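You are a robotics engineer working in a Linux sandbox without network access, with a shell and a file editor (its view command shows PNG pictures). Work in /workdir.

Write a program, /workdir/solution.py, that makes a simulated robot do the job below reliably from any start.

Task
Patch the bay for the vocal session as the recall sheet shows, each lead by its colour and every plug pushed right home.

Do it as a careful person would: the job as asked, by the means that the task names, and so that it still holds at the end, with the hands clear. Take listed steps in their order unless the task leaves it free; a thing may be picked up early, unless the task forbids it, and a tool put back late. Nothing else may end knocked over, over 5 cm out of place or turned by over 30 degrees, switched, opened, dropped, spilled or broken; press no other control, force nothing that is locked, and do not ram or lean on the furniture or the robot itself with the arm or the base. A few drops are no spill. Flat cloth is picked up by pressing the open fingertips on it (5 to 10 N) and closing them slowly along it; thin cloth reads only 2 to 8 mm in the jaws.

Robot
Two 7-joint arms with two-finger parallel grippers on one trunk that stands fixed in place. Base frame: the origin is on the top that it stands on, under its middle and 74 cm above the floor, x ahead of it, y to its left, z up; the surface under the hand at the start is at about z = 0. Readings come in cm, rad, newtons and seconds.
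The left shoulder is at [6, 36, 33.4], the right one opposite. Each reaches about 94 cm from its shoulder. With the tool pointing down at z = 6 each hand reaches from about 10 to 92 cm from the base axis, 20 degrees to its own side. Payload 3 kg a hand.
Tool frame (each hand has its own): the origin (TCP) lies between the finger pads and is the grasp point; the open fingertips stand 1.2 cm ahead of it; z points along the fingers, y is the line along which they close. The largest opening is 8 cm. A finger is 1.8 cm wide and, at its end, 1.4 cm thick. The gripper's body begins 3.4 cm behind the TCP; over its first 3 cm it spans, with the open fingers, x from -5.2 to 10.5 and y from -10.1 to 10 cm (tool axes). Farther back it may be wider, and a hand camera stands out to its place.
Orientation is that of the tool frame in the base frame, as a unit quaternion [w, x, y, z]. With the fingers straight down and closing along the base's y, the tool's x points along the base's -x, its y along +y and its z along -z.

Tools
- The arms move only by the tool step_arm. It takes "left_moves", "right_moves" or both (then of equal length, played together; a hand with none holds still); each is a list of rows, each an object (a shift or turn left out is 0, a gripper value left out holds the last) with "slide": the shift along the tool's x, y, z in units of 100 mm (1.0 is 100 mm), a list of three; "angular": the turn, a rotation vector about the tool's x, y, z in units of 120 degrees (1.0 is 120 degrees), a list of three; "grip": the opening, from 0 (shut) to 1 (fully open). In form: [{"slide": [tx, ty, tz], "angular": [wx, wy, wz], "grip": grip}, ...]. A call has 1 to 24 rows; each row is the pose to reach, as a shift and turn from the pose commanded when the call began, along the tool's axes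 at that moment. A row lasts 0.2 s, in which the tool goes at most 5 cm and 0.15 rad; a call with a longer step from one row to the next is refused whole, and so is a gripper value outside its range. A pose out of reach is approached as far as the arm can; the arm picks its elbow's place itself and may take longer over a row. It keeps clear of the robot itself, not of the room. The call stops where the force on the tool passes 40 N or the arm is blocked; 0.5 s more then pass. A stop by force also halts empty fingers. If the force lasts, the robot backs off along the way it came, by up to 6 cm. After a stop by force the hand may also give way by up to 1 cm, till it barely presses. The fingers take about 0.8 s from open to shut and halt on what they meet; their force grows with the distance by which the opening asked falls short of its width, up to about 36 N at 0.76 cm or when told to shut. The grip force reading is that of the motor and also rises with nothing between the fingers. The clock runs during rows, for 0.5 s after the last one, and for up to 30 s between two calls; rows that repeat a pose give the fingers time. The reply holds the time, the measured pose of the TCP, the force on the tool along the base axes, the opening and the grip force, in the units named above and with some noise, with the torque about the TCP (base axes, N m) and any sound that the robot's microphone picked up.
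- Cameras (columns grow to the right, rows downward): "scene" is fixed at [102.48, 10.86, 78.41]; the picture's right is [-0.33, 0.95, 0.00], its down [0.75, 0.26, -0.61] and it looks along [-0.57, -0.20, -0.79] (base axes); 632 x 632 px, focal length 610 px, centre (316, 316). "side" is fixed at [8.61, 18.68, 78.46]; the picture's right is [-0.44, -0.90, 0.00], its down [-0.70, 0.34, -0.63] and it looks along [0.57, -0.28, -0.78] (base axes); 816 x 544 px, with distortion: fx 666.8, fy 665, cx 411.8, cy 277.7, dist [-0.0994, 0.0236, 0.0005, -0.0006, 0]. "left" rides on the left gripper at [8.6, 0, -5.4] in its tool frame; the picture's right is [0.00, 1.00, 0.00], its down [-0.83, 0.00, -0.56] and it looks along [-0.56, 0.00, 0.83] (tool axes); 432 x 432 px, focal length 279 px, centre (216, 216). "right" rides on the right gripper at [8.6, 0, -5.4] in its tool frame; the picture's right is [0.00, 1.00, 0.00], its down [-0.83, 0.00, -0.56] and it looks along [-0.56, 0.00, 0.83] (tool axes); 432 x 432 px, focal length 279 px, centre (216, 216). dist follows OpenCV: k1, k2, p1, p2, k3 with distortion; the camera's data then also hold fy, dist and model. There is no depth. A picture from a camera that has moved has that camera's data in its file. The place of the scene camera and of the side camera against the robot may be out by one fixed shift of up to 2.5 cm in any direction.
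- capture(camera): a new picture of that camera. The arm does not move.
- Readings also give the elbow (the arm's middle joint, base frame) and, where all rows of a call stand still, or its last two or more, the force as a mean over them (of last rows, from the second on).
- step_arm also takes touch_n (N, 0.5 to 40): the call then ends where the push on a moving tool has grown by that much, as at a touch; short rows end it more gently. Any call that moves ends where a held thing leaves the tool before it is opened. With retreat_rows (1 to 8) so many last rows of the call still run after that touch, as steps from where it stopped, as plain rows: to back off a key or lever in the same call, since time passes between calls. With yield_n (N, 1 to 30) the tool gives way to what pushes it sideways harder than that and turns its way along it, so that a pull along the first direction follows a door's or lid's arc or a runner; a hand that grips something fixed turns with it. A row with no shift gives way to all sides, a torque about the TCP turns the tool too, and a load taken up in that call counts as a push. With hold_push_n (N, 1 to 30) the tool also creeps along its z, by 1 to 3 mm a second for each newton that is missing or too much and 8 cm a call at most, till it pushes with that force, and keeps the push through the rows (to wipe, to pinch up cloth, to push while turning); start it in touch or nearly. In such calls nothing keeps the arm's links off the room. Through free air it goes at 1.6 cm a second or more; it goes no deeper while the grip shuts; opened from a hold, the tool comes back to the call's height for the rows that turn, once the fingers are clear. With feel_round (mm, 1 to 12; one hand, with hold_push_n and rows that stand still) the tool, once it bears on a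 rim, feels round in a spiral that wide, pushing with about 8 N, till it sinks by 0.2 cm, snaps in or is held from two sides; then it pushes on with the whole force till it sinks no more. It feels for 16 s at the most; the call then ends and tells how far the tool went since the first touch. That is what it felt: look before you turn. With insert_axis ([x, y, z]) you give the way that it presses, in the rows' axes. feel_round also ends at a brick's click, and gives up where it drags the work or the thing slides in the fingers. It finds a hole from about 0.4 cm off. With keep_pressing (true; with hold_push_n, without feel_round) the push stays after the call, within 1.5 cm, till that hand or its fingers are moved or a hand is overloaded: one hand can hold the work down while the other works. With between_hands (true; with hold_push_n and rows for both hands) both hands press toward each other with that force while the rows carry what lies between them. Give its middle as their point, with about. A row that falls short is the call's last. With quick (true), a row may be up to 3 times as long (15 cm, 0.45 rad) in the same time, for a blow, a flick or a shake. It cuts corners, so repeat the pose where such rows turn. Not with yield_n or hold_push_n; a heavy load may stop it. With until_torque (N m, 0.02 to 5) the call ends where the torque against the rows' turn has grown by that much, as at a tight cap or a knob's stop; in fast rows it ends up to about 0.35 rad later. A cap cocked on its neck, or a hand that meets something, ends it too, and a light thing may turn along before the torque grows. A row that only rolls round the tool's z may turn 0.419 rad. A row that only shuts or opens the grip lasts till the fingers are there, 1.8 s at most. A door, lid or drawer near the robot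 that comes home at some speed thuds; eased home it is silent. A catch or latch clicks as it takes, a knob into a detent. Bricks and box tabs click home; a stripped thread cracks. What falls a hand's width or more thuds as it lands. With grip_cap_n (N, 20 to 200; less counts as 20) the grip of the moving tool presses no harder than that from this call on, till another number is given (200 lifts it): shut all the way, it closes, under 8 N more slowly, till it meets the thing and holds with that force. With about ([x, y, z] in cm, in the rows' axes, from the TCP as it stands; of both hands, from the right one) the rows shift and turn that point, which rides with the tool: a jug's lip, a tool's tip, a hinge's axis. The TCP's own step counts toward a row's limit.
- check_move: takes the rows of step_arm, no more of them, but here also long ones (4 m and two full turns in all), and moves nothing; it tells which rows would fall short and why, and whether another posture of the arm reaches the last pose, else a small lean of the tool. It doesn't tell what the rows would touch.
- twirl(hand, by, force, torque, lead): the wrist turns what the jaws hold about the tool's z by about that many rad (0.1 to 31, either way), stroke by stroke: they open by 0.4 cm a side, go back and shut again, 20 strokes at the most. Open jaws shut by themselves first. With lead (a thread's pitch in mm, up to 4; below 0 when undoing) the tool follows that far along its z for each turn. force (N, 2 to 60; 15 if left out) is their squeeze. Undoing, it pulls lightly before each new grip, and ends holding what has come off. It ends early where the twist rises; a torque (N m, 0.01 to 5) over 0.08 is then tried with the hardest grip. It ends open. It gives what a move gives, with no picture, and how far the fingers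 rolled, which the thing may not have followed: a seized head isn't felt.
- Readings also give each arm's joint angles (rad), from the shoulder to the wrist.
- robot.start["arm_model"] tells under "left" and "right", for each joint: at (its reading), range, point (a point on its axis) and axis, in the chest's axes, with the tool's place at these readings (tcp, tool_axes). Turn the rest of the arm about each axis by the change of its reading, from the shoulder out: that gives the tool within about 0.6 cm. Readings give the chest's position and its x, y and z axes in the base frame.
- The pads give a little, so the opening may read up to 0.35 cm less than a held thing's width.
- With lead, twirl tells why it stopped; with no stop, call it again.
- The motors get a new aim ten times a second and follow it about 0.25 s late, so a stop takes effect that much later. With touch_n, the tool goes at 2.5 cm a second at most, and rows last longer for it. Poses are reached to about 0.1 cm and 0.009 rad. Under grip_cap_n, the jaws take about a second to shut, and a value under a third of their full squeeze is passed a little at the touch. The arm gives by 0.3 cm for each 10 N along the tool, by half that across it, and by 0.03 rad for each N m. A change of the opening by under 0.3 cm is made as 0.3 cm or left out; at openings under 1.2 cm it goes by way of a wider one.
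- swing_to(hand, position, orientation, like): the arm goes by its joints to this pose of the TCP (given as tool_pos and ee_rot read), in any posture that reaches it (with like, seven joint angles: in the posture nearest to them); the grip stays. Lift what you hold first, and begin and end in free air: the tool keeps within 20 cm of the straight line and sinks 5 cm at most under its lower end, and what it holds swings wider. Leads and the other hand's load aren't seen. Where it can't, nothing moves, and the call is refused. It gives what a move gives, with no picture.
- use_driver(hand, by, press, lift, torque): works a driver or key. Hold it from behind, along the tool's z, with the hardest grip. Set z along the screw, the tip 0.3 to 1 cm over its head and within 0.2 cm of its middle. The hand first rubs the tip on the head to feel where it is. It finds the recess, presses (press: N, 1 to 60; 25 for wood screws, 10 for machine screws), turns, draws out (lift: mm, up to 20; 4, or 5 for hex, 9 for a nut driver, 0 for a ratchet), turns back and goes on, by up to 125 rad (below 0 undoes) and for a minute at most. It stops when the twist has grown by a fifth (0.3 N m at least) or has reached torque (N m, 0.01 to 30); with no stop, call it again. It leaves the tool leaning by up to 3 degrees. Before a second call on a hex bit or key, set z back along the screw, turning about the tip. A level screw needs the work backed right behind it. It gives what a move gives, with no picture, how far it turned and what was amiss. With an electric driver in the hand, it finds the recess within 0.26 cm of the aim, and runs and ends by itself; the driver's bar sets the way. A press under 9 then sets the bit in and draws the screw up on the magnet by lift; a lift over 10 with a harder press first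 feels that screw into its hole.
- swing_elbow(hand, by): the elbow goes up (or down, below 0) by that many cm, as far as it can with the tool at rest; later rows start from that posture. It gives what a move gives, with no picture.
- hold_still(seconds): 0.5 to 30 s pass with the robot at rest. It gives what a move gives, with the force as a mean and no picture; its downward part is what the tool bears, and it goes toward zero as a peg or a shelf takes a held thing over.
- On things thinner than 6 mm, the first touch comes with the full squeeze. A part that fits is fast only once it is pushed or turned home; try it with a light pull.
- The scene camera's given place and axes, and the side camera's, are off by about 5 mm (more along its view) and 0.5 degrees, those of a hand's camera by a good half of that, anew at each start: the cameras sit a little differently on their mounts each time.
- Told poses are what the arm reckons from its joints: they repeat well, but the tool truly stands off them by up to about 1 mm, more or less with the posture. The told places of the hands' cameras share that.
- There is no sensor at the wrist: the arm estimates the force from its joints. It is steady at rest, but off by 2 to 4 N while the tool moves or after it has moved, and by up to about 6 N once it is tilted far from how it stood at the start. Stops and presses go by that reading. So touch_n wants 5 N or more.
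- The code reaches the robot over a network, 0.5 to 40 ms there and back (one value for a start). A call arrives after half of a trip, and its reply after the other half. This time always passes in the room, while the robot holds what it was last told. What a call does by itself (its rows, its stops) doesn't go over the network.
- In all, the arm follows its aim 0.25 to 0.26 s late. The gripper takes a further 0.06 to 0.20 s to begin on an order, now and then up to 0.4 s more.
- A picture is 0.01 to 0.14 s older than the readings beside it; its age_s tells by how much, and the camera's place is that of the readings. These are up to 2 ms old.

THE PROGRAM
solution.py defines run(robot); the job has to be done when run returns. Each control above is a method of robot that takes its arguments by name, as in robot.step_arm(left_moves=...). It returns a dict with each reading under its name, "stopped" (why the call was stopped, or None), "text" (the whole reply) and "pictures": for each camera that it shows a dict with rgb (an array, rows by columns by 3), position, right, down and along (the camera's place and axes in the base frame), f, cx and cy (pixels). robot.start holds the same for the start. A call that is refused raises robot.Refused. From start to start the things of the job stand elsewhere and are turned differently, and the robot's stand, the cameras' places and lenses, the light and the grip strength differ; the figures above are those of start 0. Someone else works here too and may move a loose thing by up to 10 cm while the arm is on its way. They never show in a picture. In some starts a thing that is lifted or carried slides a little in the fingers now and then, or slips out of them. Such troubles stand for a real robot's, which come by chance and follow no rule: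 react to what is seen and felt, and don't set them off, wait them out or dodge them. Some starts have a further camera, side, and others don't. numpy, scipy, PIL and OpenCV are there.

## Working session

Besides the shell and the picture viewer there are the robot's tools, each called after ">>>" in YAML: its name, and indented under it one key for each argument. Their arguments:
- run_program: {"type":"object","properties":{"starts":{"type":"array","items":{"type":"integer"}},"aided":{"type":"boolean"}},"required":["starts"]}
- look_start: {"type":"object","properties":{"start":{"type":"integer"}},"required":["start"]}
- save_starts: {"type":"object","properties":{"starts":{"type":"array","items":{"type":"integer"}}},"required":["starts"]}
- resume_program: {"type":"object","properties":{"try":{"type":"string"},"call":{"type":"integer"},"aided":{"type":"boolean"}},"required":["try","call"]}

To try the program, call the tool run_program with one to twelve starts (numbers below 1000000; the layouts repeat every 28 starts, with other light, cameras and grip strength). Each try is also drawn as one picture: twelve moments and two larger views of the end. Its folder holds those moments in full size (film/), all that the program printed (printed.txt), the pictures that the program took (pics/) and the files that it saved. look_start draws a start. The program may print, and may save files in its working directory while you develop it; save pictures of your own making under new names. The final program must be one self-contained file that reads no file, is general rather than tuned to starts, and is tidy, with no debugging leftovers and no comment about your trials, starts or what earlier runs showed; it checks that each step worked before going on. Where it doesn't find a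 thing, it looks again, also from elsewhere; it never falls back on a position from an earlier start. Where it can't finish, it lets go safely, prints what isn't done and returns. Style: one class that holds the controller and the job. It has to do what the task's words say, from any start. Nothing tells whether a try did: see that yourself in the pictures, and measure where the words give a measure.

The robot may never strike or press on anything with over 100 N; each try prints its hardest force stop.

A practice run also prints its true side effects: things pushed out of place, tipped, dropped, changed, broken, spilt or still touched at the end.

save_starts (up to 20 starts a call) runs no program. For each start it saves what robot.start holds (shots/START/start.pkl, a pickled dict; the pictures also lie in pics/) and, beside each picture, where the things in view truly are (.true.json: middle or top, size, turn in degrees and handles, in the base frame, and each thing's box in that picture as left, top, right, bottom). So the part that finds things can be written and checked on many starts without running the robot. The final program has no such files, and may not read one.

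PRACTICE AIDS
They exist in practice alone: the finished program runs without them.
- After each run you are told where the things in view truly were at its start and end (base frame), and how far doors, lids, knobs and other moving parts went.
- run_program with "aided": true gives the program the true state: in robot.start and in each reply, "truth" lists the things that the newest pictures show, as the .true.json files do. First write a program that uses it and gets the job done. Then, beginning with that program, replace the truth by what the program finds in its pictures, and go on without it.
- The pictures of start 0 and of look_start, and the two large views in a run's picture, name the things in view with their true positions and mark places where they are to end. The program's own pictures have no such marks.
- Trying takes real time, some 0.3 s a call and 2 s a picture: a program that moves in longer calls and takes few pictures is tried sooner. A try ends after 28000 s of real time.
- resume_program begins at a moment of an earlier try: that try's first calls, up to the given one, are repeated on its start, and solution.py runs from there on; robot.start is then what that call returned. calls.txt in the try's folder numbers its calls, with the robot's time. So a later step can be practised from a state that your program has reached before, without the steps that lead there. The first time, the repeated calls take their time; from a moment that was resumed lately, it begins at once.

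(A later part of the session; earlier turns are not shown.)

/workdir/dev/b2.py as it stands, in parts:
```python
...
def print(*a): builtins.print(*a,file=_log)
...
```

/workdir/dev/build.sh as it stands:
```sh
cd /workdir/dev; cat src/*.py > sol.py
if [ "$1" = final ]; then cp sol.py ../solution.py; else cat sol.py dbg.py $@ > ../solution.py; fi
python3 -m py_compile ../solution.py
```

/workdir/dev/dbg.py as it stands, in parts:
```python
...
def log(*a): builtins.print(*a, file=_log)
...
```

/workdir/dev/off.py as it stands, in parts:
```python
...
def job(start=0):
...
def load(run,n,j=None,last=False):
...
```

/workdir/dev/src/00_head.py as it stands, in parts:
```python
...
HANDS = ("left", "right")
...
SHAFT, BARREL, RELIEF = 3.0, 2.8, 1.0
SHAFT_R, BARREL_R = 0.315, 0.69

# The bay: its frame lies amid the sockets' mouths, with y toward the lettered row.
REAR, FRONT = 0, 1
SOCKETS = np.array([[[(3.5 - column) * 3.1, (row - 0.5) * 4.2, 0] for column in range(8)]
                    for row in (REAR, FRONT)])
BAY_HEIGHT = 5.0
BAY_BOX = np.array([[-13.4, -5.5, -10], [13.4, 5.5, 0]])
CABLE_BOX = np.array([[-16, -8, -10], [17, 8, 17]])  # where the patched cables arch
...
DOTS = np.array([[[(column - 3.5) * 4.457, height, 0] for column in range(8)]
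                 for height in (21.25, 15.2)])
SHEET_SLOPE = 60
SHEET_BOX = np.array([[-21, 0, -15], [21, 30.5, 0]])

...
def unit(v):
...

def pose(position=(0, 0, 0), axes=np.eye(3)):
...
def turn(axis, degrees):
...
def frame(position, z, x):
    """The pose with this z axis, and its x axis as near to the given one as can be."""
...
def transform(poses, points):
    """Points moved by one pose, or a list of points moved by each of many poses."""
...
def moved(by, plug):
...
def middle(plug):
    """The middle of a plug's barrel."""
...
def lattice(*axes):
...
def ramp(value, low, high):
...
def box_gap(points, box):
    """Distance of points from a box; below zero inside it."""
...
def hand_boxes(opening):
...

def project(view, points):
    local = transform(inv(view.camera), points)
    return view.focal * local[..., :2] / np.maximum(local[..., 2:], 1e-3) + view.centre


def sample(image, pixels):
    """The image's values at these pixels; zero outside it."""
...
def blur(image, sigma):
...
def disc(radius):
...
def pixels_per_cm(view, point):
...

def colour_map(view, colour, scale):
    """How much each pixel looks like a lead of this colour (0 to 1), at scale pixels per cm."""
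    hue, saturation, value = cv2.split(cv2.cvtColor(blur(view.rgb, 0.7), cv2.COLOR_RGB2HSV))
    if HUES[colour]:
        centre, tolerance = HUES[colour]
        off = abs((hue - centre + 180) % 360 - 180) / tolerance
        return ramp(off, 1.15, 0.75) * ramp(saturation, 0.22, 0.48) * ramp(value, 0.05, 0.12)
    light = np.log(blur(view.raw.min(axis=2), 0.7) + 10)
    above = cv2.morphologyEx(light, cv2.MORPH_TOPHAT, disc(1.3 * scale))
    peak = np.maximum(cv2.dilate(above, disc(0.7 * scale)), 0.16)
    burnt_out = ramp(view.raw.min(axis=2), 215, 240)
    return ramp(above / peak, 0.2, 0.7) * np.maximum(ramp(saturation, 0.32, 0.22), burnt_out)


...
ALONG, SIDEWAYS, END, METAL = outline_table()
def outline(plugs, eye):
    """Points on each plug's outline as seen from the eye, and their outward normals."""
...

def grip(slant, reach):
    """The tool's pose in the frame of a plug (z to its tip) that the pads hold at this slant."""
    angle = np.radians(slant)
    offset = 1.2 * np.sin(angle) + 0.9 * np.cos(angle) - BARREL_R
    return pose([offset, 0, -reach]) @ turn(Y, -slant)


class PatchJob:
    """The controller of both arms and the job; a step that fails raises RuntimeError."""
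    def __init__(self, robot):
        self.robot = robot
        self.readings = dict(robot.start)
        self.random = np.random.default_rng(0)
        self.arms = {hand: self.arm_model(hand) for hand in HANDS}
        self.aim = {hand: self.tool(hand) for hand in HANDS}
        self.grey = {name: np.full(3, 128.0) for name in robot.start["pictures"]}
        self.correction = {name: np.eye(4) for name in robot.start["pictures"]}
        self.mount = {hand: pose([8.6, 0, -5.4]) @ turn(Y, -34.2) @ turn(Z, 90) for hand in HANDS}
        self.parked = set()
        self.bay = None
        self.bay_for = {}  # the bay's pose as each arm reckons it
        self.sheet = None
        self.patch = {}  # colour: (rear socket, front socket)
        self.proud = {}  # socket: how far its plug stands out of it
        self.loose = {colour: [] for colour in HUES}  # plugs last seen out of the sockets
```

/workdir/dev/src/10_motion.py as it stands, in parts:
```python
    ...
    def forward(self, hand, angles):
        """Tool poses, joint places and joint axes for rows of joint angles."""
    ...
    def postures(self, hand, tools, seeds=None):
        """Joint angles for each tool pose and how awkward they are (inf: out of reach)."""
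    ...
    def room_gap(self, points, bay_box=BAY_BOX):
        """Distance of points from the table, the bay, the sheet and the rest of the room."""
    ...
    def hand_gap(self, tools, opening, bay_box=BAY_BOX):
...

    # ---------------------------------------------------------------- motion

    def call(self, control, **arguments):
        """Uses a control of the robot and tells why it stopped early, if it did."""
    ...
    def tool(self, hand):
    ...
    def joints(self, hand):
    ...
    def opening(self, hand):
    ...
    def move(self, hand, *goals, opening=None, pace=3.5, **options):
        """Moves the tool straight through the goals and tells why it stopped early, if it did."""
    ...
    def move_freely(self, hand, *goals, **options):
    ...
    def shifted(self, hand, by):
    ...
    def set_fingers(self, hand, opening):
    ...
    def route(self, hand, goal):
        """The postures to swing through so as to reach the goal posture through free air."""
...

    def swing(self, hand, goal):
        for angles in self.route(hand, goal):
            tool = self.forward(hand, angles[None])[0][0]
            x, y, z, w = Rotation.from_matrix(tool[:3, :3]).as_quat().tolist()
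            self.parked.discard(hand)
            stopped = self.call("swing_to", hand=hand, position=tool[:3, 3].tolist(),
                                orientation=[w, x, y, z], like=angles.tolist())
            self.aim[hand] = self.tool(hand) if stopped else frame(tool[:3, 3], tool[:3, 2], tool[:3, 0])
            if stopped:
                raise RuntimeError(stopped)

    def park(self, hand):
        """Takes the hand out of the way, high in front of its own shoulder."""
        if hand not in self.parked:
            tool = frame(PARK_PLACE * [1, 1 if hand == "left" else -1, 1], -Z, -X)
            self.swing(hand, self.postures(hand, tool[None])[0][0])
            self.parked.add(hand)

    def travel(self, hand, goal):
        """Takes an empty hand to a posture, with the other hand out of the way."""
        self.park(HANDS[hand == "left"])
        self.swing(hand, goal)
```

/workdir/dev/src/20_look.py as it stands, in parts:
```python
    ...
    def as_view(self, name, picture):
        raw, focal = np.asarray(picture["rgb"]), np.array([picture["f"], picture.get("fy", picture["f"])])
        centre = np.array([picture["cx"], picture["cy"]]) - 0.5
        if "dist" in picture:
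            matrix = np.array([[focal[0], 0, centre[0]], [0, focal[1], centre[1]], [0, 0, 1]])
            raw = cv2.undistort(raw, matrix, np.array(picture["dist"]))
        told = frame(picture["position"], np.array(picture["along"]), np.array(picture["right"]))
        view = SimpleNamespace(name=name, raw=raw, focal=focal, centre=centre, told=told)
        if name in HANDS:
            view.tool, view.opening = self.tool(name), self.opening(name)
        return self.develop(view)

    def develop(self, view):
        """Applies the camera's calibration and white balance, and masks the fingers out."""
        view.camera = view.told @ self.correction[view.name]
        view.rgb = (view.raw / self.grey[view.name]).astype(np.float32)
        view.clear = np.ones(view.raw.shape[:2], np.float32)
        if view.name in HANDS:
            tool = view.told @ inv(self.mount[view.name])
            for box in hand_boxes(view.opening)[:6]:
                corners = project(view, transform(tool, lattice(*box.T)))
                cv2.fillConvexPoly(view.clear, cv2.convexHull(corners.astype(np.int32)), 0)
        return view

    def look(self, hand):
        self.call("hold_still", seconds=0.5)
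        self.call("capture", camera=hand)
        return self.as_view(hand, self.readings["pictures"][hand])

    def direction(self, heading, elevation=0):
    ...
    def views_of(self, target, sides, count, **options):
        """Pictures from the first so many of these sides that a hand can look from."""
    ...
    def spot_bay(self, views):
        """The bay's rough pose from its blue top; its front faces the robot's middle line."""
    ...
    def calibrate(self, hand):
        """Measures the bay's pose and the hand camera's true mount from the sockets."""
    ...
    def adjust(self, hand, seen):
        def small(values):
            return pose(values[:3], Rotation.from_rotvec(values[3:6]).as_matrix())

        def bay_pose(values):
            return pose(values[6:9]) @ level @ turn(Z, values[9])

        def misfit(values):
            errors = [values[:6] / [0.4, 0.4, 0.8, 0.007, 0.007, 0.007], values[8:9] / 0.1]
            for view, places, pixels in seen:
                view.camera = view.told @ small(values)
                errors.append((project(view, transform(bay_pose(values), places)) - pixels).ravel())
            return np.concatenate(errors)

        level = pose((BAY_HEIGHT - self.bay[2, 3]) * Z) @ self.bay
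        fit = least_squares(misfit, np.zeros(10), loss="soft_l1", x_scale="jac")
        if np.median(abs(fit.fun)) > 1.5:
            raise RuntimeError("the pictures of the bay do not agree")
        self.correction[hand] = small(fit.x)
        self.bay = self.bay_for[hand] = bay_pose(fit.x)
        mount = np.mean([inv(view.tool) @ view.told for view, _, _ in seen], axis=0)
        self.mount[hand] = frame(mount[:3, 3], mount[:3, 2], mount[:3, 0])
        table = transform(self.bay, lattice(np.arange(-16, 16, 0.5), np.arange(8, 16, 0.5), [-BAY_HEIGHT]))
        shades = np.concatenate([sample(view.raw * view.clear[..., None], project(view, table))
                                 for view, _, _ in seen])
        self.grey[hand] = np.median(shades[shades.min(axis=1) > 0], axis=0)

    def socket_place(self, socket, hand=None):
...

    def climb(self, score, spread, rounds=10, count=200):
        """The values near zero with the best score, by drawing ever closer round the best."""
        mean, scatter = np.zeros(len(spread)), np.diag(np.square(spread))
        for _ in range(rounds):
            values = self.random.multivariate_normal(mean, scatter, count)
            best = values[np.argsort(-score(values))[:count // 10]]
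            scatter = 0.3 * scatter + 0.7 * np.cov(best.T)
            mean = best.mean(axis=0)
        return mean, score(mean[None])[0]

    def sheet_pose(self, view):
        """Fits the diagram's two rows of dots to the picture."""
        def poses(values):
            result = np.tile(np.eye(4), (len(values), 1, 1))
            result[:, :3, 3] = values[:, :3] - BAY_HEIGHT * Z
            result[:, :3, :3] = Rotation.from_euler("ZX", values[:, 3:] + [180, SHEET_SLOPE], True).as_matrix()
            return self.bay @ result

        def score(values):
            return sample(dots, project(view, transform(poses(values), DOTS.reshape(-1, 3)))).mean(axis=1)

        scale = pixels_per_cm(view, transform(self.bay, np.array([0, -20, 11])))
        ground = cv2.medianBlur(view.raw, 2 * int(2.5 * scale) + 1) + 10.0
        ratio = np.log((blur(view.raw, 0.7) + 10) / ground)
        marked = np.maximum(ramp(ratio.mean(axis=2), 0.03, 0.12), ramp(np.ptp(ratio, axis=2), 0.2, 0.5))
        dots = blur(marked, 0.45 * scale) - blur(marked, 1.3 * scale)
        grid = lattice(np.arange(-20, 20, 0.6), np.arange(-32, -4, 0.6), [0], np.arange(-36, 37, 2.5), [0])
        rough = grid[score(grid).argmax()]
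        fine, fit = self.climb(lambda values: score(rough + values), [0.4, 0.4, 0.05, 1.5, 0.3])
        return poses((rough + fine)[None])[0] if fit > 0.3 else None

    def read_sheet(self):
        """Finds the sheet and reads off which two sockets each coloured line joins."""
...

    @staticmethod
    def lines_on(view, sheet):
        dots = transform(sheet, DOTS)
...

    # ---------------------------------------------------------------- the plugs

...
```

View /workdir/tmp/m.png

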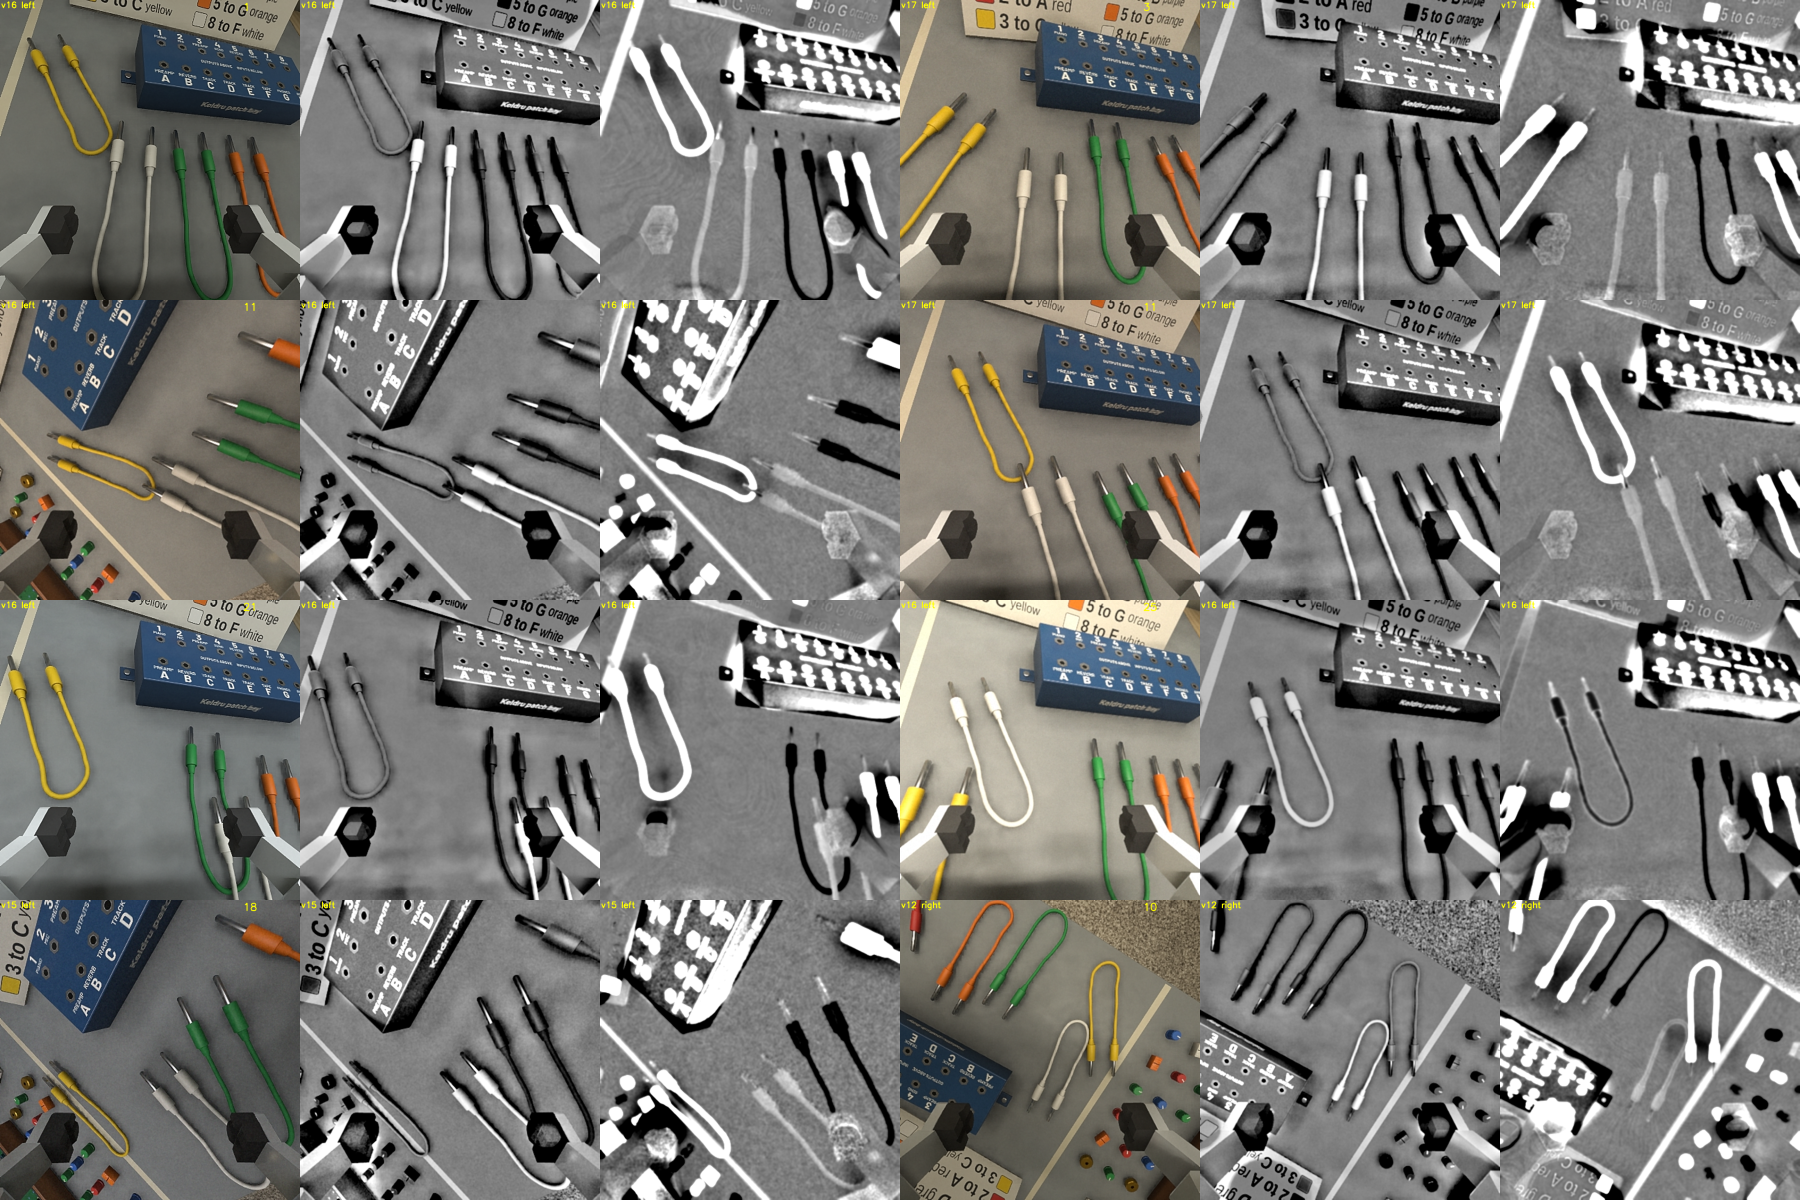

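```bash
cd /workdir/dev; python3 - <<'E'
import re
def sub(f,a,b):
    s=open(f).read(); assert s.count(a)==1,(f,a,s.count(a)); open(f,'w').write(s.replace(a,b))
H='src/00_head.py'; M='src/10_motion.py'; L='src/20_look.py'
sub(H,'''    light = np.log(blur(view.raw.min(axis=2), 0.7) + 10)
    above = cv2.morphologyEx(light, cv2.MORPH_TOPHAT, disc(1.3 * scale))
    peak = np.maximum(cv2.dilate(above, disc(0.7 * scale)), 0.16)
    burnt_out = ramp(view.raw.min(axis=2), 215, 240)
    return ramp(above / peak, 0.2, 0.7) * np.maximum(ramp(saturation, 0.32, 0.22), burnt_out)
''','''    ratio = against_ground(view, scale)
    light = ratio.mean(axis=2) + 3 * np.clip(blur(ratio[..., 0] - ratio[..., 2], 1), 0, 0.05)
    peak = np.clip(cv2.dilate(light, disc(0.3 * scale)), 0.33, 0.8)
    burnt_out = ramp(view.raw.min(axis=2), 215, 240)
    return ramp(light / peak, 0.2, 0.6) * np.maximum(ramp(saturation, 0.32, 0.22), burnt_out)
''')
sub(H,'''def colour_map(''','''def against_ground(view, scale):
    """The log ratio of each pixel's colours to those of its surroundings."""
    ground = cv2.medianBlur(view.raw, 2 * int(3 * scale) + 1) + np.float32(10)
    return np.log((blur(view.raw, 0.7) + 10) / ground)


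def colour_map(''')
sub(H,'''SHAFT_R, BARREL_R = 0.315, 0.69
''','''SHAFT_R, BARREL_R = 0.315, 0.69
HOME = 0.2  # a plug that seems to stand out of its socket by more is pushed again

# Balls along a plug and its cable: place, radius and how much it matters not to touch them.
PLUG_BALLS = np.array([[-2.6, -1.7, -0.8, 0.5, 1.4, 2.3, 3.4, 4.5, 6, 8, 11],
                       [SHAFT_R] * 3 + [BARREL_R] * 3 + [0.42] + [0.25] * 4,
                       [4, 4, 4, 8, 8, 8, 8, 1.5, 0.7, 0.4, 0.2]])
''')
sub(H,'''SHEET_BOX = np.array([[-21, 0, -15], [21, 30.5, 0]])''','''SHEET_BOX = np.array([[-22, 0, -15], [22, 31.5, 0.8]])''')
sub(H,'''def project(view''','''def camera_pose(picture):
    return frame(picture["position"], np.array(picture["along"]), np.array(picture["right"]))


def project(view''')
sub(H,'''{hand: pose([8.6, 0, -5.4]) @ turn(Y, -34.2) @ turn(Z, 90) for hand in HANDS}''','''{hand: inv(self.tool(hand)) @ camera_pose(robot.start["pictures"][hand]) for hand in HANDS}''')
sub(H,'''def grip(slant, reach):''','''def grip(slant):''')
sub(H,'''    return pose([offset, 0, -reach]) @ turn(Y, -slant)''','''    return pose([offset, 0, -np.interp(slant, [30, 45, 90], [2.35, 2.15, 1.5])]) @ turn(Y, -slant)''')
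sub(H,'''0.9 * np.cos(angle) - BARREL_R''','''0.9 * abs(np.cos(angle)) - BARREL_R - 0.08''')
sub(L,'''        told = frame(picture["position"], np.array(picture["along"]), np.array(picture["right"]))
        view = SimpleNamespace(name=name, raw=raw, focal=focal, centre=centre, told=told)
        if name in HANDS:
            view.tool, view.opening = self.tool(name), self.opening(name)
''','''        view = SimpleNamespace(name=name, raw=raw, focal=focal, centre=centre, told=camera_pose(picture))
        if name in HANDS:
            view.tool = pose(self.tool(name)[:3, 3], (view.told @ inv(self.mount[name]))[:3, :3])
            view.told, view.opening = view.tool @ self.mount[name], self.opening(name)
''')
sub(L,'''            tool = view.told @ inv(self.mount[view.name])
''','')
sub(L,'transform(tool, lattice(*box.T))','transform(view.tool, lattice(*box.T))')
sub(L,'''        mount = np.mean([inv(view.tool) @ view.told for view, _, _ in seen], axis=0)
        self.mount[hand] = frame(mount[:3, 3], mount[:3, 2], mount[:3, 0])
''','')
sub(L,'''        ground = cv2.medianBlur(view.raw, 2 * int(2.5 * scale) + 1) + 10.0
        ratio = np.log((blur(view.raw, 0.7) + 10) / ground)
''','''        ratio = against_ground(view, scale)
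''')
sub(L,'''        fine, fit = self.climb(lambda values: score(rough + values), [0.4, 0.4, 0.05, 1.5, 0.3])
        return poses((rough + fine)[None])[0] if fit > 0.3 else None
''','''        column = np.append(transform(turn(Z, rough[3]), DOTS[0, 1] - DOTS[0, 0]), [0, 0])
        fine, fit = max((self.climb(score, rough + shift * column, [0.5, 0.5, 0.1, 2, 0.5]) for shift in (-1, 0, 1)),
                        key=lambda result: result[1])
        return poses(fine[None])[0] if fit > 0.3 else None
''')
sub(L,'''    def climb(self, score, spread, rounds=10, count=200):
        """The values near zero with the best score, by drawing ever closer round the best."""
        mean, scatter = np.zeros(len(spread)), np.diag(np.square(spread))
''','''    def climb(self, score, mean, spread, rounds=10, count=200):
        """The values near the mean with the best score, by drawing ever closer round the best."""
        scatter = np.diag(np.square(spread))
''')
s=open(L).read(); i=s.index('    # ---------------------------------------------------------------- the plugs')
open(L,'w').write(s[:i])
sub(M,'''    def swing(self, hand, goal):
        for angles in self.route(hand, goal):
''','''    def swing(self, hand, postures):
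        for angles in postures:
''')
sub(M,'''self.swing(hand, self.postures(hand, tool[None])[0][0])''','''self.swing(hand, self.route(hand, self.postures(hand, tool[None])[0][0]))''')
sub(M,'''        self.swing(hand, goal)
''','''        self.swing(hand, self.route(hand, goal))

    def glide(self, hand, goal):
        """Takes a loaded hand to a posture, with the tool's place close to a straight line."""
        seeds = np.linspace(self.joints(hand), goal, 7)
        tools = self.forward(hand, seeds)[0]
        line = np.linspace(tools[0, :3, 3], tools[-1, :3, 3], len(tools))
        bulge = norm(tools[:, :3, 3] - line, axis=1).max()
        tools[:, :3, 3] = line
        angles, cost = self.postures(hand, tools, seeds)
        stops = [2, 4] if bulge > 6 else [3] if bulge > 2 else []
        self.swing(hand, [angles[stop] for stop in stops if np.isfinite(cost[stop])] + [goal])
''')
s=open(M).read(); i=s.index('    @staticmethod\n    def ball_gaps'); k=s.index('    # ---------------------------------------------------------------- motion')
open(M,'w').write(s[:i]+'''    def crowding(self, tools, opening, own):
        """How much the hand at each pose presses on plugs other than its own, and on their cables."""
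        plugs = [self.seated_plug(socket) for socket in self.proud] + sum(self.loose.values(), [])
        along, radius, weight = PLUG_BALLS
        cost = np.zeros(len(tools))
        for plug in plugs:
            if norm(middle(plug) - middle(own)) > 1.2:
                balls = transform(inv(tools), plug[0] + along[:, None] * plug[1])
                gaps = np.min([box_gap(balls, box) for box in hand_boxes(opening)], axis=0) - radius
                cost += ramp(gaps, 0.5, -0.5) ** 2 @ weight
        return cost

'''+s[k:])
E
cat > src/30_plugs.py <<'E'
    # ---------------------------------------------------------------- seeing plugs

    @staticmethod
    def likeness(plugs, views, maps, margin=0.16):
        """How well each plug's outline fits the colour maps, compared this far in and outside."""
        total = 0
        for view, image in zip(views, maps):
            points, normals = outline(plugs, view.camera[:3, 3])
            inner = sample(image, project(view, points - margin * normals))
            outer = sample(image, project(view, points + margin * normals))
            body = (inner - outer)[:, METAL == 0].mean(axis=1)
            total = total + body - 0.25 * inner[:, METAL == 1].mean(axis=1)
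        return total / len(views)

    @staticmethod
    def varied(plug, values, up):
        """The plug shifted (sideways, up, along) and tilted (sideways, up) about its barrel."""
        up, side, along = frame(plug[0], plug[1], up)[:3, :3].T
        axis = unit(along + values[:, 3:5] @ [side, up])
        centre = middle(plug) + values[:, :3] @ [side, up, along]
        return np.stack([centre - BARREL / 2 * axis, axis], axis=1)

    def refine(self, plug, views, maps, fixed=None):
        """The best fitting plug near this one, and its fit; it does not move along `fixed`."""
        free, up = (1, X + Y + 1e-3 * Z) if fixed is None else (0, fixed)
        values, fit = self.climb(lambda values: self.likeness(self.varied(plug, values, up), views, maps),
                                 np.zeros(5), [0.2, 0.2 * free, 0.35, 0.14, 0.14 * free], rounds=9, count=150)
        return self.varied(plug, values[None], up)[0], fit

    def search(self, colour, views, centre, extent, height=0):
        """Loose plugs of a colour round a place, flat on the table or anyhow up to a height."""
        scales = [pixels_per_cm(view, centre) for view in views]
        maps = [colour_map(view, colour, scale) * view.clear for view, scale in zip(views, scales)]
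        steps = np.arange(-extent, extent, 0.3)
        places = lattice(centre[0] + steps, centre[1] + steps, BARREL_R + np.arange(0, height + 0.1, 0.35))
        blob = np.min([sample(blur(image, 0.4 * scale) - 0.6 * blur(image, 1.3 * scale), project(view, places))
                       for view, image, scale in zip(views, maps, scales)], axis=0)
        places = places[np.argsort(-blob)[:(blob > 0.25).sum()]]
        places = places[self.vacant(places, views)]
        places = places[np.sort(np.unique(np.round(places / 0.7), axis=0, return_index=True)[1])[:400]]
        turns = np.arange(130) * 2.4 if height else np.radians(np.arange(0, 360, 12))
        rise = np.linspace(-0.3, 1, 130) if height else 0 * turns
        axes = np.column_stack([np.sqrt(1 - rise ** 2) * np.cos(turns), np.sqrt(1 - rise ** 2) * np.sin(turns), rise])
        rough = []
        for place in places:
            plugs = np.stack([place - BARREL / 2 * axes, axes], axis=1)
            fits = self.likeness(plugs, views, maps, 0.3) * (plugs[:, 0, 2] - SHAFT * rise > -1)
            rough.append((plugs[fits.argmax()], fits.max()))
        found = []
        for plug, _ in self.distinct(rough, 0.25)[:6]:
            for start in (plug, np.array([plug[0] + BARREL * plug[1], -plug[1]])):
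                plug, fit = self.refine(start, views, maps, None if height else Z)
                if self.room_gap(plug[0] - SHAFT * plug[1]) > -0.6:
                    found.append((plug, fit))
        return self.distinct(found, 0.3)

    def vacant(self, places, views):
        """Which places could hold a loose plug's barrel and are in sight of all the views."""
        free = np.ones(len(places), bool)
        for view, share in itertools.product(views, np.linspace(0, 0.4, 9)):
            free &= self.room_gap(places + share * (view.camera[:3, 3] - places)) > 0
        for socket in self.proud:
            free &= norm(places - middle(self.seated_plug(socket)), axis=1) > 1.6
        return free

    @staticmethod
    def distinct(found, least):
        """The plugs that fit at least this well, best first and each only once."""
        kept = []
        for plug, fit in sorted(found, key=lambda item: -item[1]):
            if fit > least and all(norm(middle(plug) - middle(other)) > 1.2 for other, _ in kept):
                kept.append((plug, fit))
        return kept

    def survey(self, colours):
        """Looks over the table from above and notes where the plugs of these colours lie."""
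        found = {colour: [] for colour in colours}
        for place in ((0, 14), (19, 12), (-19, 12), (8, 26), (-12, 26), (24, -2), (-24, -2), (33, 16)):
            centre = transform(self.bay, np.array([*place, -BAY_HEIGHT]))
            missing = [colour for colour in colours if len(self.distinct(found[colour], 0.7)) < self.out(colour)]
            heading = self.random.uniform(0, 60)
            for view in self.views_of(centre, [(heading, 80, 32), (90, 60, 34)], 1 if missing else 0):
                for colour in missing:
                    found[colour] += self.search(colour, [view], centre, 22)
        for colour in colours:
            self.loose[colour] = [plug for plug, _ in self.distinct(found[colour], 0.5)[:self.out(colour)]]

    def find(self, colour, centre, extent, height):
        """Notes where a lead's loose plugs are, from pictures of a place from several sides."""
        sides = [(35, 42, 20), (-30, 42, 20), (5, 65, 20), (85, 55, 22), (-80, 55, 22), (140, 65, 26)]
        views, found = [], []
        for side in sides:
            for view in self.views_of(centre, [side], 1):
                for earlier in views[-2:]:
                    found += self.search(colour, [earlier, view], centre, extent, height)
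                views.append(view)
            if self.distinct(found, 0.85 - 0.07 * len(views)):
                break
        self.loose[colour] = [self.settled(plug) for plug, _ in self.distinct(found, 0.5)[:self.out(colour)]]
        return self.loose[colour]

    @staticmethod
    def settled(plug):
        """A plug that seems to lie on the table, laid exactly on it."""
        if abs(plug[1, 2]) > 0.25 or middle(plug)[2] > BARREL_R + 0.22:
            return plug
        return np.array([[*plug[0, :2], BARREL_R], unit(plug[1] * [1, 1, 0])])

    def confirm(self, colour, hand, plug, side):
        """The plug as seen from just before the grasp, coming from this side."""
        view = self.look(hand)
        maps = [colour_map(view, colour, pixels_per_cm(view, plug[0]))]
        shifts = lattice(np.arange(-0.8, 0.81, 0.1), [0], np.arange(-1, 1.1, 0.1), [0], [0])
        near = self.varied(plug, shifts, side)
        plug, fit = self.refine(near[self.likeness(near, [view], maps, 0.25).argmax()], [view], maps, side)
        if fit < 0.5:
            raise RuntimeError("the plug is no longer where it was seen")
        return plug

    def held_plug(self, colour, hand, held, socket=None):
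        """Measures anew how the plug sits in the tool frame; its shaft may be in a socket."""
        def score(values):
            plugs = self.varied(expected, values, side)
            points, normals = outline(plugs, view.camera[:3, 3])
            step = (sample(shades, project(view, points - 0.07 * normals))
                    - sample(shades, project(view, points + 0.07 * normals)))
            fit = self.likeness(plugs, [view], maps, 0.12) + np.tanh(norm(step, axis=2) / 0.6).mean(axis=1)
            doubt = np.log1p((values / [0.08, 0.1, 0.3, 0.02, 0.07]) ** 2).sum(axis=1)
            if socket:
                doubt += (norm(np.cross(plugs[:, 0] - self.socket_place(socket, hand), plugs[:, 1]), axis=1) / 0.1) ** 2
            return fit - 0.02 * doubt

        view = self.look(hand)
        self.check_hold(hand)
        expected, side = moved(view.tool, held), view.tool[:3, :3] @ (X - Z)
        maps = [colour_map(view, colour, pixels_per_cm(view, expected[0]))]
        shades = np.log(blur(view.raw, 0.8) + 10)
        grid = lattice([0], np.arange(-0.4, 0.41, 0.2), np.arange(-1.5, 1.5, 0.08), [0], np.arange(-0.5, 0.51, 0.1))
        values, _ = self.climb(score, grid[score(grid).argmax()], [0.05, 0.15, 0.08, 0.015, 0.1])
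        return moved(inv(view.tool), self.varied(expected, values[None], side)[0])

    def seated_plug(self, socket, hand=None):
        return np.array([self.socket_place(socket, hand) + self.proud.get(socket, 0) * Z, Z])

    def seating(self, colour, socket, view):
        """How far a picture shows the plug to stand out of its socket, and how surely."""
        place = self.socket_place(socket, view.name)
        maps = [colour_map(view, colour, pixels_per_cm(view, place)) * view.clear]
        values = lattice([-0.1, 0, 0.1], [0], np.arange(-0.3, SHAFT - 0.3, 0.04), [0], [0])
        plugs = self.varied(np.array([place, Z]), values, view.camera[:3, 3] - place)
        fits = self.likeness(plugs, [view], maps, 0.08) + self.likeness(plugs, [view], maps, 0.2)
        return values[fits.argmax(), 2], fits.max() / 2

    def inspect(self):
        """Checks from several sides that the plugs are still in their sockets, and home."""
        plugged = {socket: colour for colour in self.patch for socket in self.patch[colour] if socket in self.proud}
        heights = {socket: [] for socket in plugged}
        for side in ((20, 30, 24), (-20, 35, 24), (60, 35, 27), (0, 55, 25), (100, 35, 29), (-50, 40, 27)):
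            unsure = [self.socket_place(socket) for socket, seen in heights.items()
                      if len(seen) < 2 or np.median(seen) > HOME]
            if unsure:
                for view in self.views_of(np.mean(unsure, axis=0) + Z, [side], 1):
                    for socket, colour in plugged.items():
                        height, fit = self.seating(colour, socket, view)
                        heights[socket] += [height] if fit > 0.45 else []
        self.proud = {socket: max(np.median(seen), 0) for socket, seen in heights.items() if seen}

E
cat > src/40_plan.py <<'E'
    # ---------------------------------------------------------------- planning

    def out(self, colour):
        """How many of a lead's plugs are out of the sockets."""
        return sum(socket not in self.proud for socket in self.patch[colour])

    def tethered(self, colour, socket):
        """Whether the lead's other plug is in its socket."""
        return any(other in self.proud for other in self.patch[colour] if other != socket)

    def seat_pose(self, hand, held, socket, heading, proud=0):
        """The tool's pose that stands the held plug in a socket, with the hand on this side."""
        upright = frame(self.socket_place(socket, hand) + proud * Z, -Z, self.direction(heading))
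        return upright @ inv(frame(held[0], -held[1], X - Z))

    def choose_seat(self, colour, hand, held, socket):
        """The best side for the hand at a socket, and the posture from which to come in.

        A free lead comes in low from the front, so that its other plug ends up leaning on
        the bay; a tethered plug comes down from above the cables.
        """
        tethered = self.tethered(colour, socket)
        headings = np.arange(-120, 121, 10) if tethered else np.arange(-40, 41, 5)
        tools = np.array([self.seat_pose(hand, held, socket, heading) for heading in headings])
        lead_in = 16.5 * Z if tethered else 12 * self.direction(0) + (SHAFT + 1.2) * Z
        angles, cost = self.postures(hand, tools)
        angles, lead_in_cost = self.postures(hand, pose(lead_in) @ tools, angles)
        cost += lead_in_cost / 2 + self.crowding(tools, 1.7, self.seated_plug(socket))
        cost += abs(headings) / (60 if tethered else 12) + np.where(self.hand_gap(tools, 2) > 0.15, 0, np.inf)
        best = cost.argmin()
        return SimpleNamespace(cost=cost[best], heading=headings[best], angles=angles[best])

    def grasps(self, hand, plug, slant):
        """The ways for a hand to take a plug at this slant, from all round it."""
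        upright = plug[1, 2] > 0.7
        natural = frame(plug[0], -plug[1], self.direction(0) if upright else Z)
        rolls = np.arange(-180, 180, 15)
        frames = np.array([natural @ turn(Z, roll) for roll in rolls])
        clear = self.hand_gap(frames @ grip(slant), 2.6) > -0.3
        if not clear.any():
            return []
        rolls, frames = rolls[clear], frames[clear]
        tools = frames @ grip(slant)
        starts = tools.copy()
        backs = -tools[:, :3, 2] if self.over_bay(plug) else unit(frames[:, :3, 0] + 0.2 * plug[1])
        starts[:, :3, 3] += 9 * backs
        angles, cost = self.postures(hand, tools)
        angles, start_cost = self.postures(hand, starts, angles)
        cost += start_cost / 2 + self.crowding(tools, 2.2, plug) + abs(rolls) / (25 if upright else 6)
        cost += np.where(self.hand_gap(starts, 8) > 1, 0, np.inf)
        return [SimpleNamespace(cost=cost[k], hand=hand, plug=plug, slant=slant, side=frames[k, :3, 0],
                                back=backs[k], angles=angles[k]) for k in np.flatnonzero(np.isfinite(cost))]

    def over_bay(self, plug):
        x, y, _ = transform(inv(self.bay), middle(plug))
        return abs(x) < BAY_BOX[1, 0] and y < BAY_BOX[1, 1]

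    def hang_cost(self, colour, grasp, socket):
        """A free lead's other plug should come to hang before the bay, toward its own socket."""
        others = [plug for plug in self.loose[colour] if plug is not grasp.plug]
        if not others or self.tethered(colour, socket):
            return 0
        hang = np.sign((middle(others[0]) - grasp.plug[0]) @ np.cross(grasp.side, grasp.plug[1]))
        toward = sum(SOCKETS[end][0] - SOCKETS[socket][0] for end in self.patch[colour])
        return 5 * (hang * toward < 0) + 8 * ramp(abs(SOCKETS[socket][0] + 5.5 * hang), 9, 14)

    def choose_grasp(self, colour, plugs, socket=None):
        """The best way to take one of these plugs: for a socket, or just to lay it elsewhere."""
        if socket is None:
            slants = {45: 2, 60: 1, 75: 0.5, 90: 0, 105: 1, 120: 2}
        elif self.tethered(colour, socket):
            slants = {24: 1.5, 29: 0.5, 33: 0, 42: 0}
        else:
            slants = {33: 3, 42: 0.5, 45: 0, 51: 1}
        options = []
        for hand, (slant, dislike) in itertools.product(self.bay_for, slants.items()):
            grasps = [grasp for plug in plugs for grasp in self.grasps(hand, plug, slant)]
            if grasps and socket:
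                dislike += self.choose_seat(colour, hand, moved(inv(grip(slant)), [0 * Z, -Z]), socket).cost
            for grasp in grasps:
                grasp.cost += dislike + (hand in self.parked) + (self.hang_cost(colour, grasp, socket) if socket else 0)
            options += [grasp for grasp in grasps if grasp.cost < 40]
        return min(options, key=lambda grasp: grasp.cost, default=None)

E
cat > src/50_hands.py <<'E'
    # ---------------------------------------------------------------- handling plugs

    def check_hold(self, hand):
        if not 0.95 < self.opening(hand) < 1.6:
            raise RuntimeError("no plug is in the fingers")

    def pick(self, colour, grasp):
        """Takes a plug by its barrel and tells how it should sit in the tool frame."""
        def tool_for(plug, back):
            return frame(plug[0] + back * grasp.back, -plug[1], grasp.side) @ grip(grasp.slant)

        hand = grasp.hand
        self.travel(hand, grasp.angles)
        self.set_fingers(hand, 2.6)
        self.move_freely(hand, tool_for(grasp.plug, 3), pace=2)
        plug = self.confirm(colour, hand, grasp.plug, grasp.side)
        self.move(hand, tool_for(plug, 2.5), tool_for(plug, 0), tool_for(plug, 0), pace=1, touch_n=18)
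        if norm((self.tool(hand) - tool_for(plug, 0))[:3, 3]) > 0.5:
            raise RuntimeError("the fingers met something on the way to the plug")
        held = moved(inv(self.tool(hand)), plug) * [1, 0, 1]
        self.set_fingers(hand, 0)
        self.check_hold(hand)
        self.loose[colour] = []
        return np.array([held[0], unit(held[1])])

    def lift(self, grasp, tethered):
        """Lifts a plug: a tethered one over the cables, a free one out in front of the bay."""
        hand, front = grasp.hand, self.direction(0)
        x, y, z = transform(inv(self.bay), self.aim[hand][:3, 3])
        if tethered:
            way = [6 * Z + 2 * front * (not self.over_bay(grasp.plug)), (19 - z) * Z]
        else:
            rise = ((31 if self.over_bay(grasp.plug) else 7.5) - z) * Z
            way = [4 * Z, rise, rise + max(14 - y, 0) * front]
        self.move_freely(hand, *(self.shifted(hand, by) for by in way), pace=2)

    def carry(self, colour, hand, held, socket):
        """Brings the held plug over a socket; tells how it sits then, and the hand's side."""
        held = self.held_plug(colour, hand, held)
        seat = self.choose_seat(colour, hand, held, socket)
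        if not np.isfinite(seat.cost):
            raise RuntimeError("the plug cannot be set in as it is held")
        self.glide(hand, seat.angles)
        self.move_freely(hand, self.seat_pose(hand, held, socket, seat.heading, SHAFT + 1.2), pace=1.5)
        return self.held_plug(colour, hand, held), seat.heading

    def insert(self, colour, hand, held, socket, heading):
        """Feels the plug into the socket and pushes till it is home and sinks no more."""
        def height():
            return moved(self.tool(hand), held)[0, 2] - self.socket_place(socket, hand)[2]

        for _ in range(6):
            before = height()
            entered = before < SHAFT - 0.5
            way = [before] if entered else [SHAFT + 0.8, SHAFT + 0.25]
            if before > HOME:
                self.move(hand, *(self.seat_pose(hand, held, socket, heading, proud) for proud in way), pace=0.5)
            self.move(hand, *[self.aim[hand]] * 4, hold_push_n=30, feel_round=3 if entered else 7,
                      insert_axis=(-self.aim[hand][2, :3]).tolist())
            sank = before - height()
            entered = height() < SHAFT - 0.5
            if entered:
                self.proud[socket] = max(height(), 2 * HOME)
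            held = self.held_plug(colour, hand, held, socket if entered else None)
            if height() < HOME and sank < 0.1:
                self.proud[socket] = 0
                return
        raise RuntimeError("the plug would not go home")

    def release(self, hand, socket, heading):
        """Lets go of a plug in its socket and draws the hand out from among the cables."""
        self.set_fingers(hand, 2)
        if socket[0] == FRONT:
            way = [13 * self.direction(heading, 25)]
        else:
            way = [6 * self.direction(heading, 60), 22 * self.direction(heading, 45)]
        self.move_freely(hand, *(self.shifted(hand, by) for by in way), pace=1.5)

    def relay(self, colour, grasp):
        """Lays a lead where there is most room in front of the bay, its plugs toward the bay."""
        hand = grasp.hand
        held = self.pick(colour, grasp)
        self.lift(grasp, False)
        spots = transform(self.bay, lattice(np.arange(-10, 11), [13, 16], [BARREL_R - BAY_HEIGHT + 0.3]))
        taken = [plug[0] + along * plug[1] for plug in sum(self.loose.values(), []) for along in PLUG_BALLS[0]]
        room = np.min([norm(spots - place, axis=1) for place in taken + [self.bay[:3, 3]]], axis=0)
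        lying = frame(spots[room.argmax()], -self.direction(0), Z) @ inv(frame(held[0], -held[1], X - Z))
        self.glide(hand, self.postures(hand, (pose(11 * Z) @ lying)[None])[0][0])
        self.move(hand, lying, touch_n=15)
        self.set_fingers(hand, 2.6)
        self.move_freely(hand, self.shifted(hand, 12 * Z))
        self.loose[colour] = [moved(lying, held)]

    def recover(self):
        """Lets go and takes the working hand back into free air."""
        for hand in set(HANDS) - self.parked:
            self.aim[hand] = self.tool(hand)
            self.set_fingers(hand, max(self.opening(hand), 2.4))
            back = -self.aim[hand][:3, 2]
            rise = max(22 - self.aim[hand][2, 3], 0) * Z
            self.move(hand, self.shifted(hand, 5 * back), self.shifted(hand, 9 * back + rise + 5 * self.direction(0)), pace=2)

E
cat > src/90_tail.py <<'E'
    # ---------------------------------------------------------------- the job

    def prepare(self):
        for hand in HANDS:
            self.move_freely(hand, self.shifted(hand, max(0, 40 - self.aim[hand][2, 3]) * Z), opening=8)
        for hand in HANDS:
            self.park(hand)
        for name in sorted(set(self.grey) - set(HANDS)):
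            self.call("capture", camera=name)
            self.bay = self.spot_bay([self.as_view(name, self.readings["pictures"][name])])
            if self.bay is not None:
                break
        self.sheet = self.bay @ pose([0, -6, -BAY_HEIGHT]) @ turn(Z, 180) @ turn(X, SHEET_SLOPE)
        self.calibrate("left")
        self.read_sheet()
        self.calibrate("right")

    def locate(self, colour):
        """Finds a lead's loose plugs: where they should be, else anywhere."""
        anchors = [self.socket_place(socket) for socket in self.patch[colour] if socket in self.proud]
        if anchors:
            x = np.mean([SOCKETS[socket][0] for socket in self.patch[colour]])
            return (self.find(colour, transform(self.bay, np.array([x, 7, -1])), 12, 8)
                    or self.find(colour, transform(self.bay, np.array([x, -2, 1])), 16, 10))
        for _ in range(2):
            if self.loose[colour] and self.find(colour, middle(self.loose[colour][0]), 9, 2):
                return self.loose[colour]
            self.survey([colour])
        raise RuntimeError("the lead was not found")

    def advance(self, colour):
        """Takes the next step that a lead needs."""
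        ends = self.patch[colour][::-1]
        short = [socket for socket in ends if self.proud.get(socket, 0) > HOME]
        socket = (short or [socket for socket in ends if socket not in self.proud])[0]
        plugs = [self.seated_plug(socket)] if short else self.locate(colour)
        grasp = self.choose_grasp(colour, plugs, socket)
        if grasp is None and self.out(colour) == 2:
            socket, grasp = None, self.choose_grasp(colour, plugs)
        elif grasp is None and not short:
            socket = next(socket for socket in ends if socket in self.proud)
            grasp = self.choose_grasp(colour, [self.seated_plug(socket)], socket)
        if grasp is None:
            raise RuntimeError("no hand can take its plug")
        if socket is None:
            return self.relay(colour, grasp)
        held = self.pick(colour, grasp)
        if short:
            x, y, _ = grasp.side @ self.bay[:3, :3]
            heading = np.degrees(np.arctan2(-x, y))
        else:
            if self.proud.pop(socket, None) is not None:
                socket = ends[0]
            self.lift(grasp, self.tethered(colour, socket))
            held, heading = self.carry(colour, grasp.hand, held, socket)
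        self.insert(colour, grasp.hand, held, socket, heading)
        self.release(grasp.hand, socket, heading)

    def unfinished(self):
        return [colour for colour in sorted(self.patch, key=self.patch.get)
                if any(self.proud.get(socket, SHAFT) > HOME for socket in self.patch[colour])]

    def work(self):
        self.prepare()
        self.survey(list(self.patch))
        steps = dict.fromkeys(self.patch, 0)
        while self.unfinished():
            colour = min(self.unfinished(), key=lambda colour: steps[colour] // 5)
            steps[colour] += 1
            if steps[colour] > 5:
                break
            try:
                self.advance(colour)
                if not self.out(colour):
                    self.inspect()
            except RuntimeError:
                self.recover()
                self.inspect()


def run(robot):
    PatchJob(robot).work()
E
sh build.sh; cat > p1.py <<'E'
from off import *
import json
for s in range(28):
    j=job(s); j.bay=pose([52,-21,5])
    th={tuple(t['centre']):t for c in('scene','side') for t in json.load(open(f'../shots/{s}/pics/000_{c}.true.json'))['things'] if 'plug' in t['name']}.values()
    views=[j.as_view('scene',j.robot.start['pictures']['scene']),j.as_view('side',j.robot.start['pictures']['side'])]
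    b=j.spot_bay(views); y=-26 if b is not None and b[1,3]<-23.8 else -21
    j.bay=pose([52,y,5]); j.bay_for={h:j.bay for h in HANDS}; j.sheet=j.bay@pose([0,-13,-5])@turn(Z,180)@turn(X,60)
    j.patch=dict(red=((0,1),(1,0)),orange=((0,4),(1,6)),yellow=((0,2),(1,2)),green=((0,0),(1,3)),purple=((0,3),(1,1)),white=((0,7),(1,5)))
    for t in th:
        ax=turn(Z,t['yaw']-180)[:3,1]; j.loose[t['name'].split()[0]].append(np.array([np.array([*t['centre'][:2],.69])-.4*ax,ax]))
    out=[];t0=time.time()
    for c in j.unfinished():
        r,f=j.patch[c]
        if j.loose[c]:
            g=j.choose_grasp(c,j.loose[c],f); k=''
            if g is None: g=j.choose_grasp(c,j.loose[c]); k='RELAY'
            out.append(f'{c[0]}{k}:'+(f'{g.hand[0]}{g.slant}/{g.cost:.0f}' if g else 'NONE')+(str(np.round(j.loose[c][0][0,:2]).astype(int)) if k or g.cost>12 else ''))
        j.loose[c]=[]; j.proud[f]=0
        if s in(0,1):
            ax=unit(np.array([0,-.34,.94])); p=np.array([j.socket_place(f)+[5*np.sign(SOCKETS[r][0]-SOCKETS[f][0]+.1),4.8,-1.8]-.4*ax,ax])
            g=j.choose_grasp(c,[p],r)
            if g: st=j.choose_seat(c,g.hand,moved(inv(grip(g.slant)),[0*Z,-Z]),r)
            out.append(f'[2nd {g.hand[0]}{g.slant}/{g.cost:.1f} h{st.heading} {st.cost:.1f}]' if g else '[2nd none]')
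        j.proud[r]=0
    print(s,y,*out,'%.0fs'%(time.time()-t0))
E
python3 p1.py
```

```text
0 -21 g:l45/2 [2nd l33/1.0 h30 0.8] r:l45/2 [2nd l33/1.8 h50 1.6] y:l45/7 [2nd l29/4.3 h40 3.5] p:l45/8 [2nd l29/4.3 h40 3.3] o:l45/3 [2nd l33/2.2 h50 2.0] [2nd l33/2.8 h30 2.5] 6s
1 -21 g:l45/2 [2nd l33/1.0 h30 0.8] rRELAY:NONE[ 34 -19] [2nd l33/1.8 h50 1.6] y:r45/8 [2nd l29/4.3 h40 3.5] p:l51/9 [2nd l29/4.3 h40 3.3] o:l45/3 [2nd l33/2.1 h50 1.9] [2nd l33/2.8 h30 2.5] 7s
2 -21 g:l45/2 r:l51/3 yRELAY:r90/0[ 79 -15] p:l45/8 o:l45/3 4s
3 -26 g:l45/2 rRELAY:l105/2[ 33 -26] yRELAY:r90/0[ 76 -18] p:l45/8 o:l45/2 3s
4 -26 g:l45/2 r:l45/2 y:l45/5 p:r45/12 o:r45/3 3s
5 -21 g:l45/2 r:l45/2 y:l45/6 p:l51/8 o:l45/3 3s
6 -21 g:l45/2 r:r45/8 y:l45/6 p:l51/9 o:l45/3 3s
7 -21 g:l45/2 r:l45/2 y:r45/9 p:l45/8 o:l45/2 3s
8 -21 g:l45/2 r:l45/2 y:r45/11 p:l45/9 o:l45/3 3s
9 -21 g:l45/2 r:l45/2 y:r51/9 p:l45/8 o:r45/3 3s
10 -21 g:l45/2 r:l45/3 y:l45/5 p:r45/11 o:l45/3 3s
11 -21 g:l45/2 r:l45/2 yRELAY:r90/0[ 76 -19] p:r45/12[ 34 -22] o:l45/3 3s
12 -21 g:l45/2 r:l45/2 yRELAY:r90/0[ 77 -14] p:l45/8 o:l45/2 4s
13 -21 g:l45/24[59 -7] r:l45/11 yRELAY:r105/1[79 -8] p:l51/8 o:l45/3 4s
14 -21 g:l45/2 r:l51/3 y:l45/5 p:r45/11 o:l45/3 3s
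15 -21 g:l45/2 r:l45/2 y:l45/6 p:r45/11 o:l45/3 3s
16 -21 g:l45/2 r:l51/3 yRELAY:r90/0[ 81 -19] p:l45/8 o:l45/3 3s
17 -21 g:l45/2 r:l45/2 y:r45/10 p:l45/8 o:l45/3 3s
18 -21 g:l45/2 r:l45/2 yRELAY:r90/0[ 82 -18] p:r45/12[ 31 -11] o:l45/3 4s
19 -21 g:l45/2 r:l45/2 yRELAY:r90/0[ 76 -15] p:l51/10 o:l45/3 4s
20 -21 g:l45/2 r:l45/2 y:l45/6 p:r45/11 o:l45/22[47 -5] 3s
21 -26 g:l45/2 r:l42/5 y:r45/9 p:l51/8 o:l45/2 3s
22 -21 g:l45/2 rRELAY:l105/2[ 32 -21] y:l45/6 p:l45/8 o:l45/2 3s
23 -21 g:l45/2 r:l45/2 yRELAY:r105/1[ 74 -17] p:l45/8 o:l45/3 3s
24 -21 g:l45/2 r:l45/2 y:l51/8 p:r45/11 o:l45/3 3s
25 -21 g:l45/2 r:l45/2 y:l45/5 p:l45/8 o:l45/2 3s
26 -21 g:l45/2 r:l51/4 y:l45/5 pRELAY:l105/3[ 33 -18] o:l45/3 3s
27 -21 g:l45/2 r:l45/8 y:r45/11 p:l45/8 o:l45/3 3s
```

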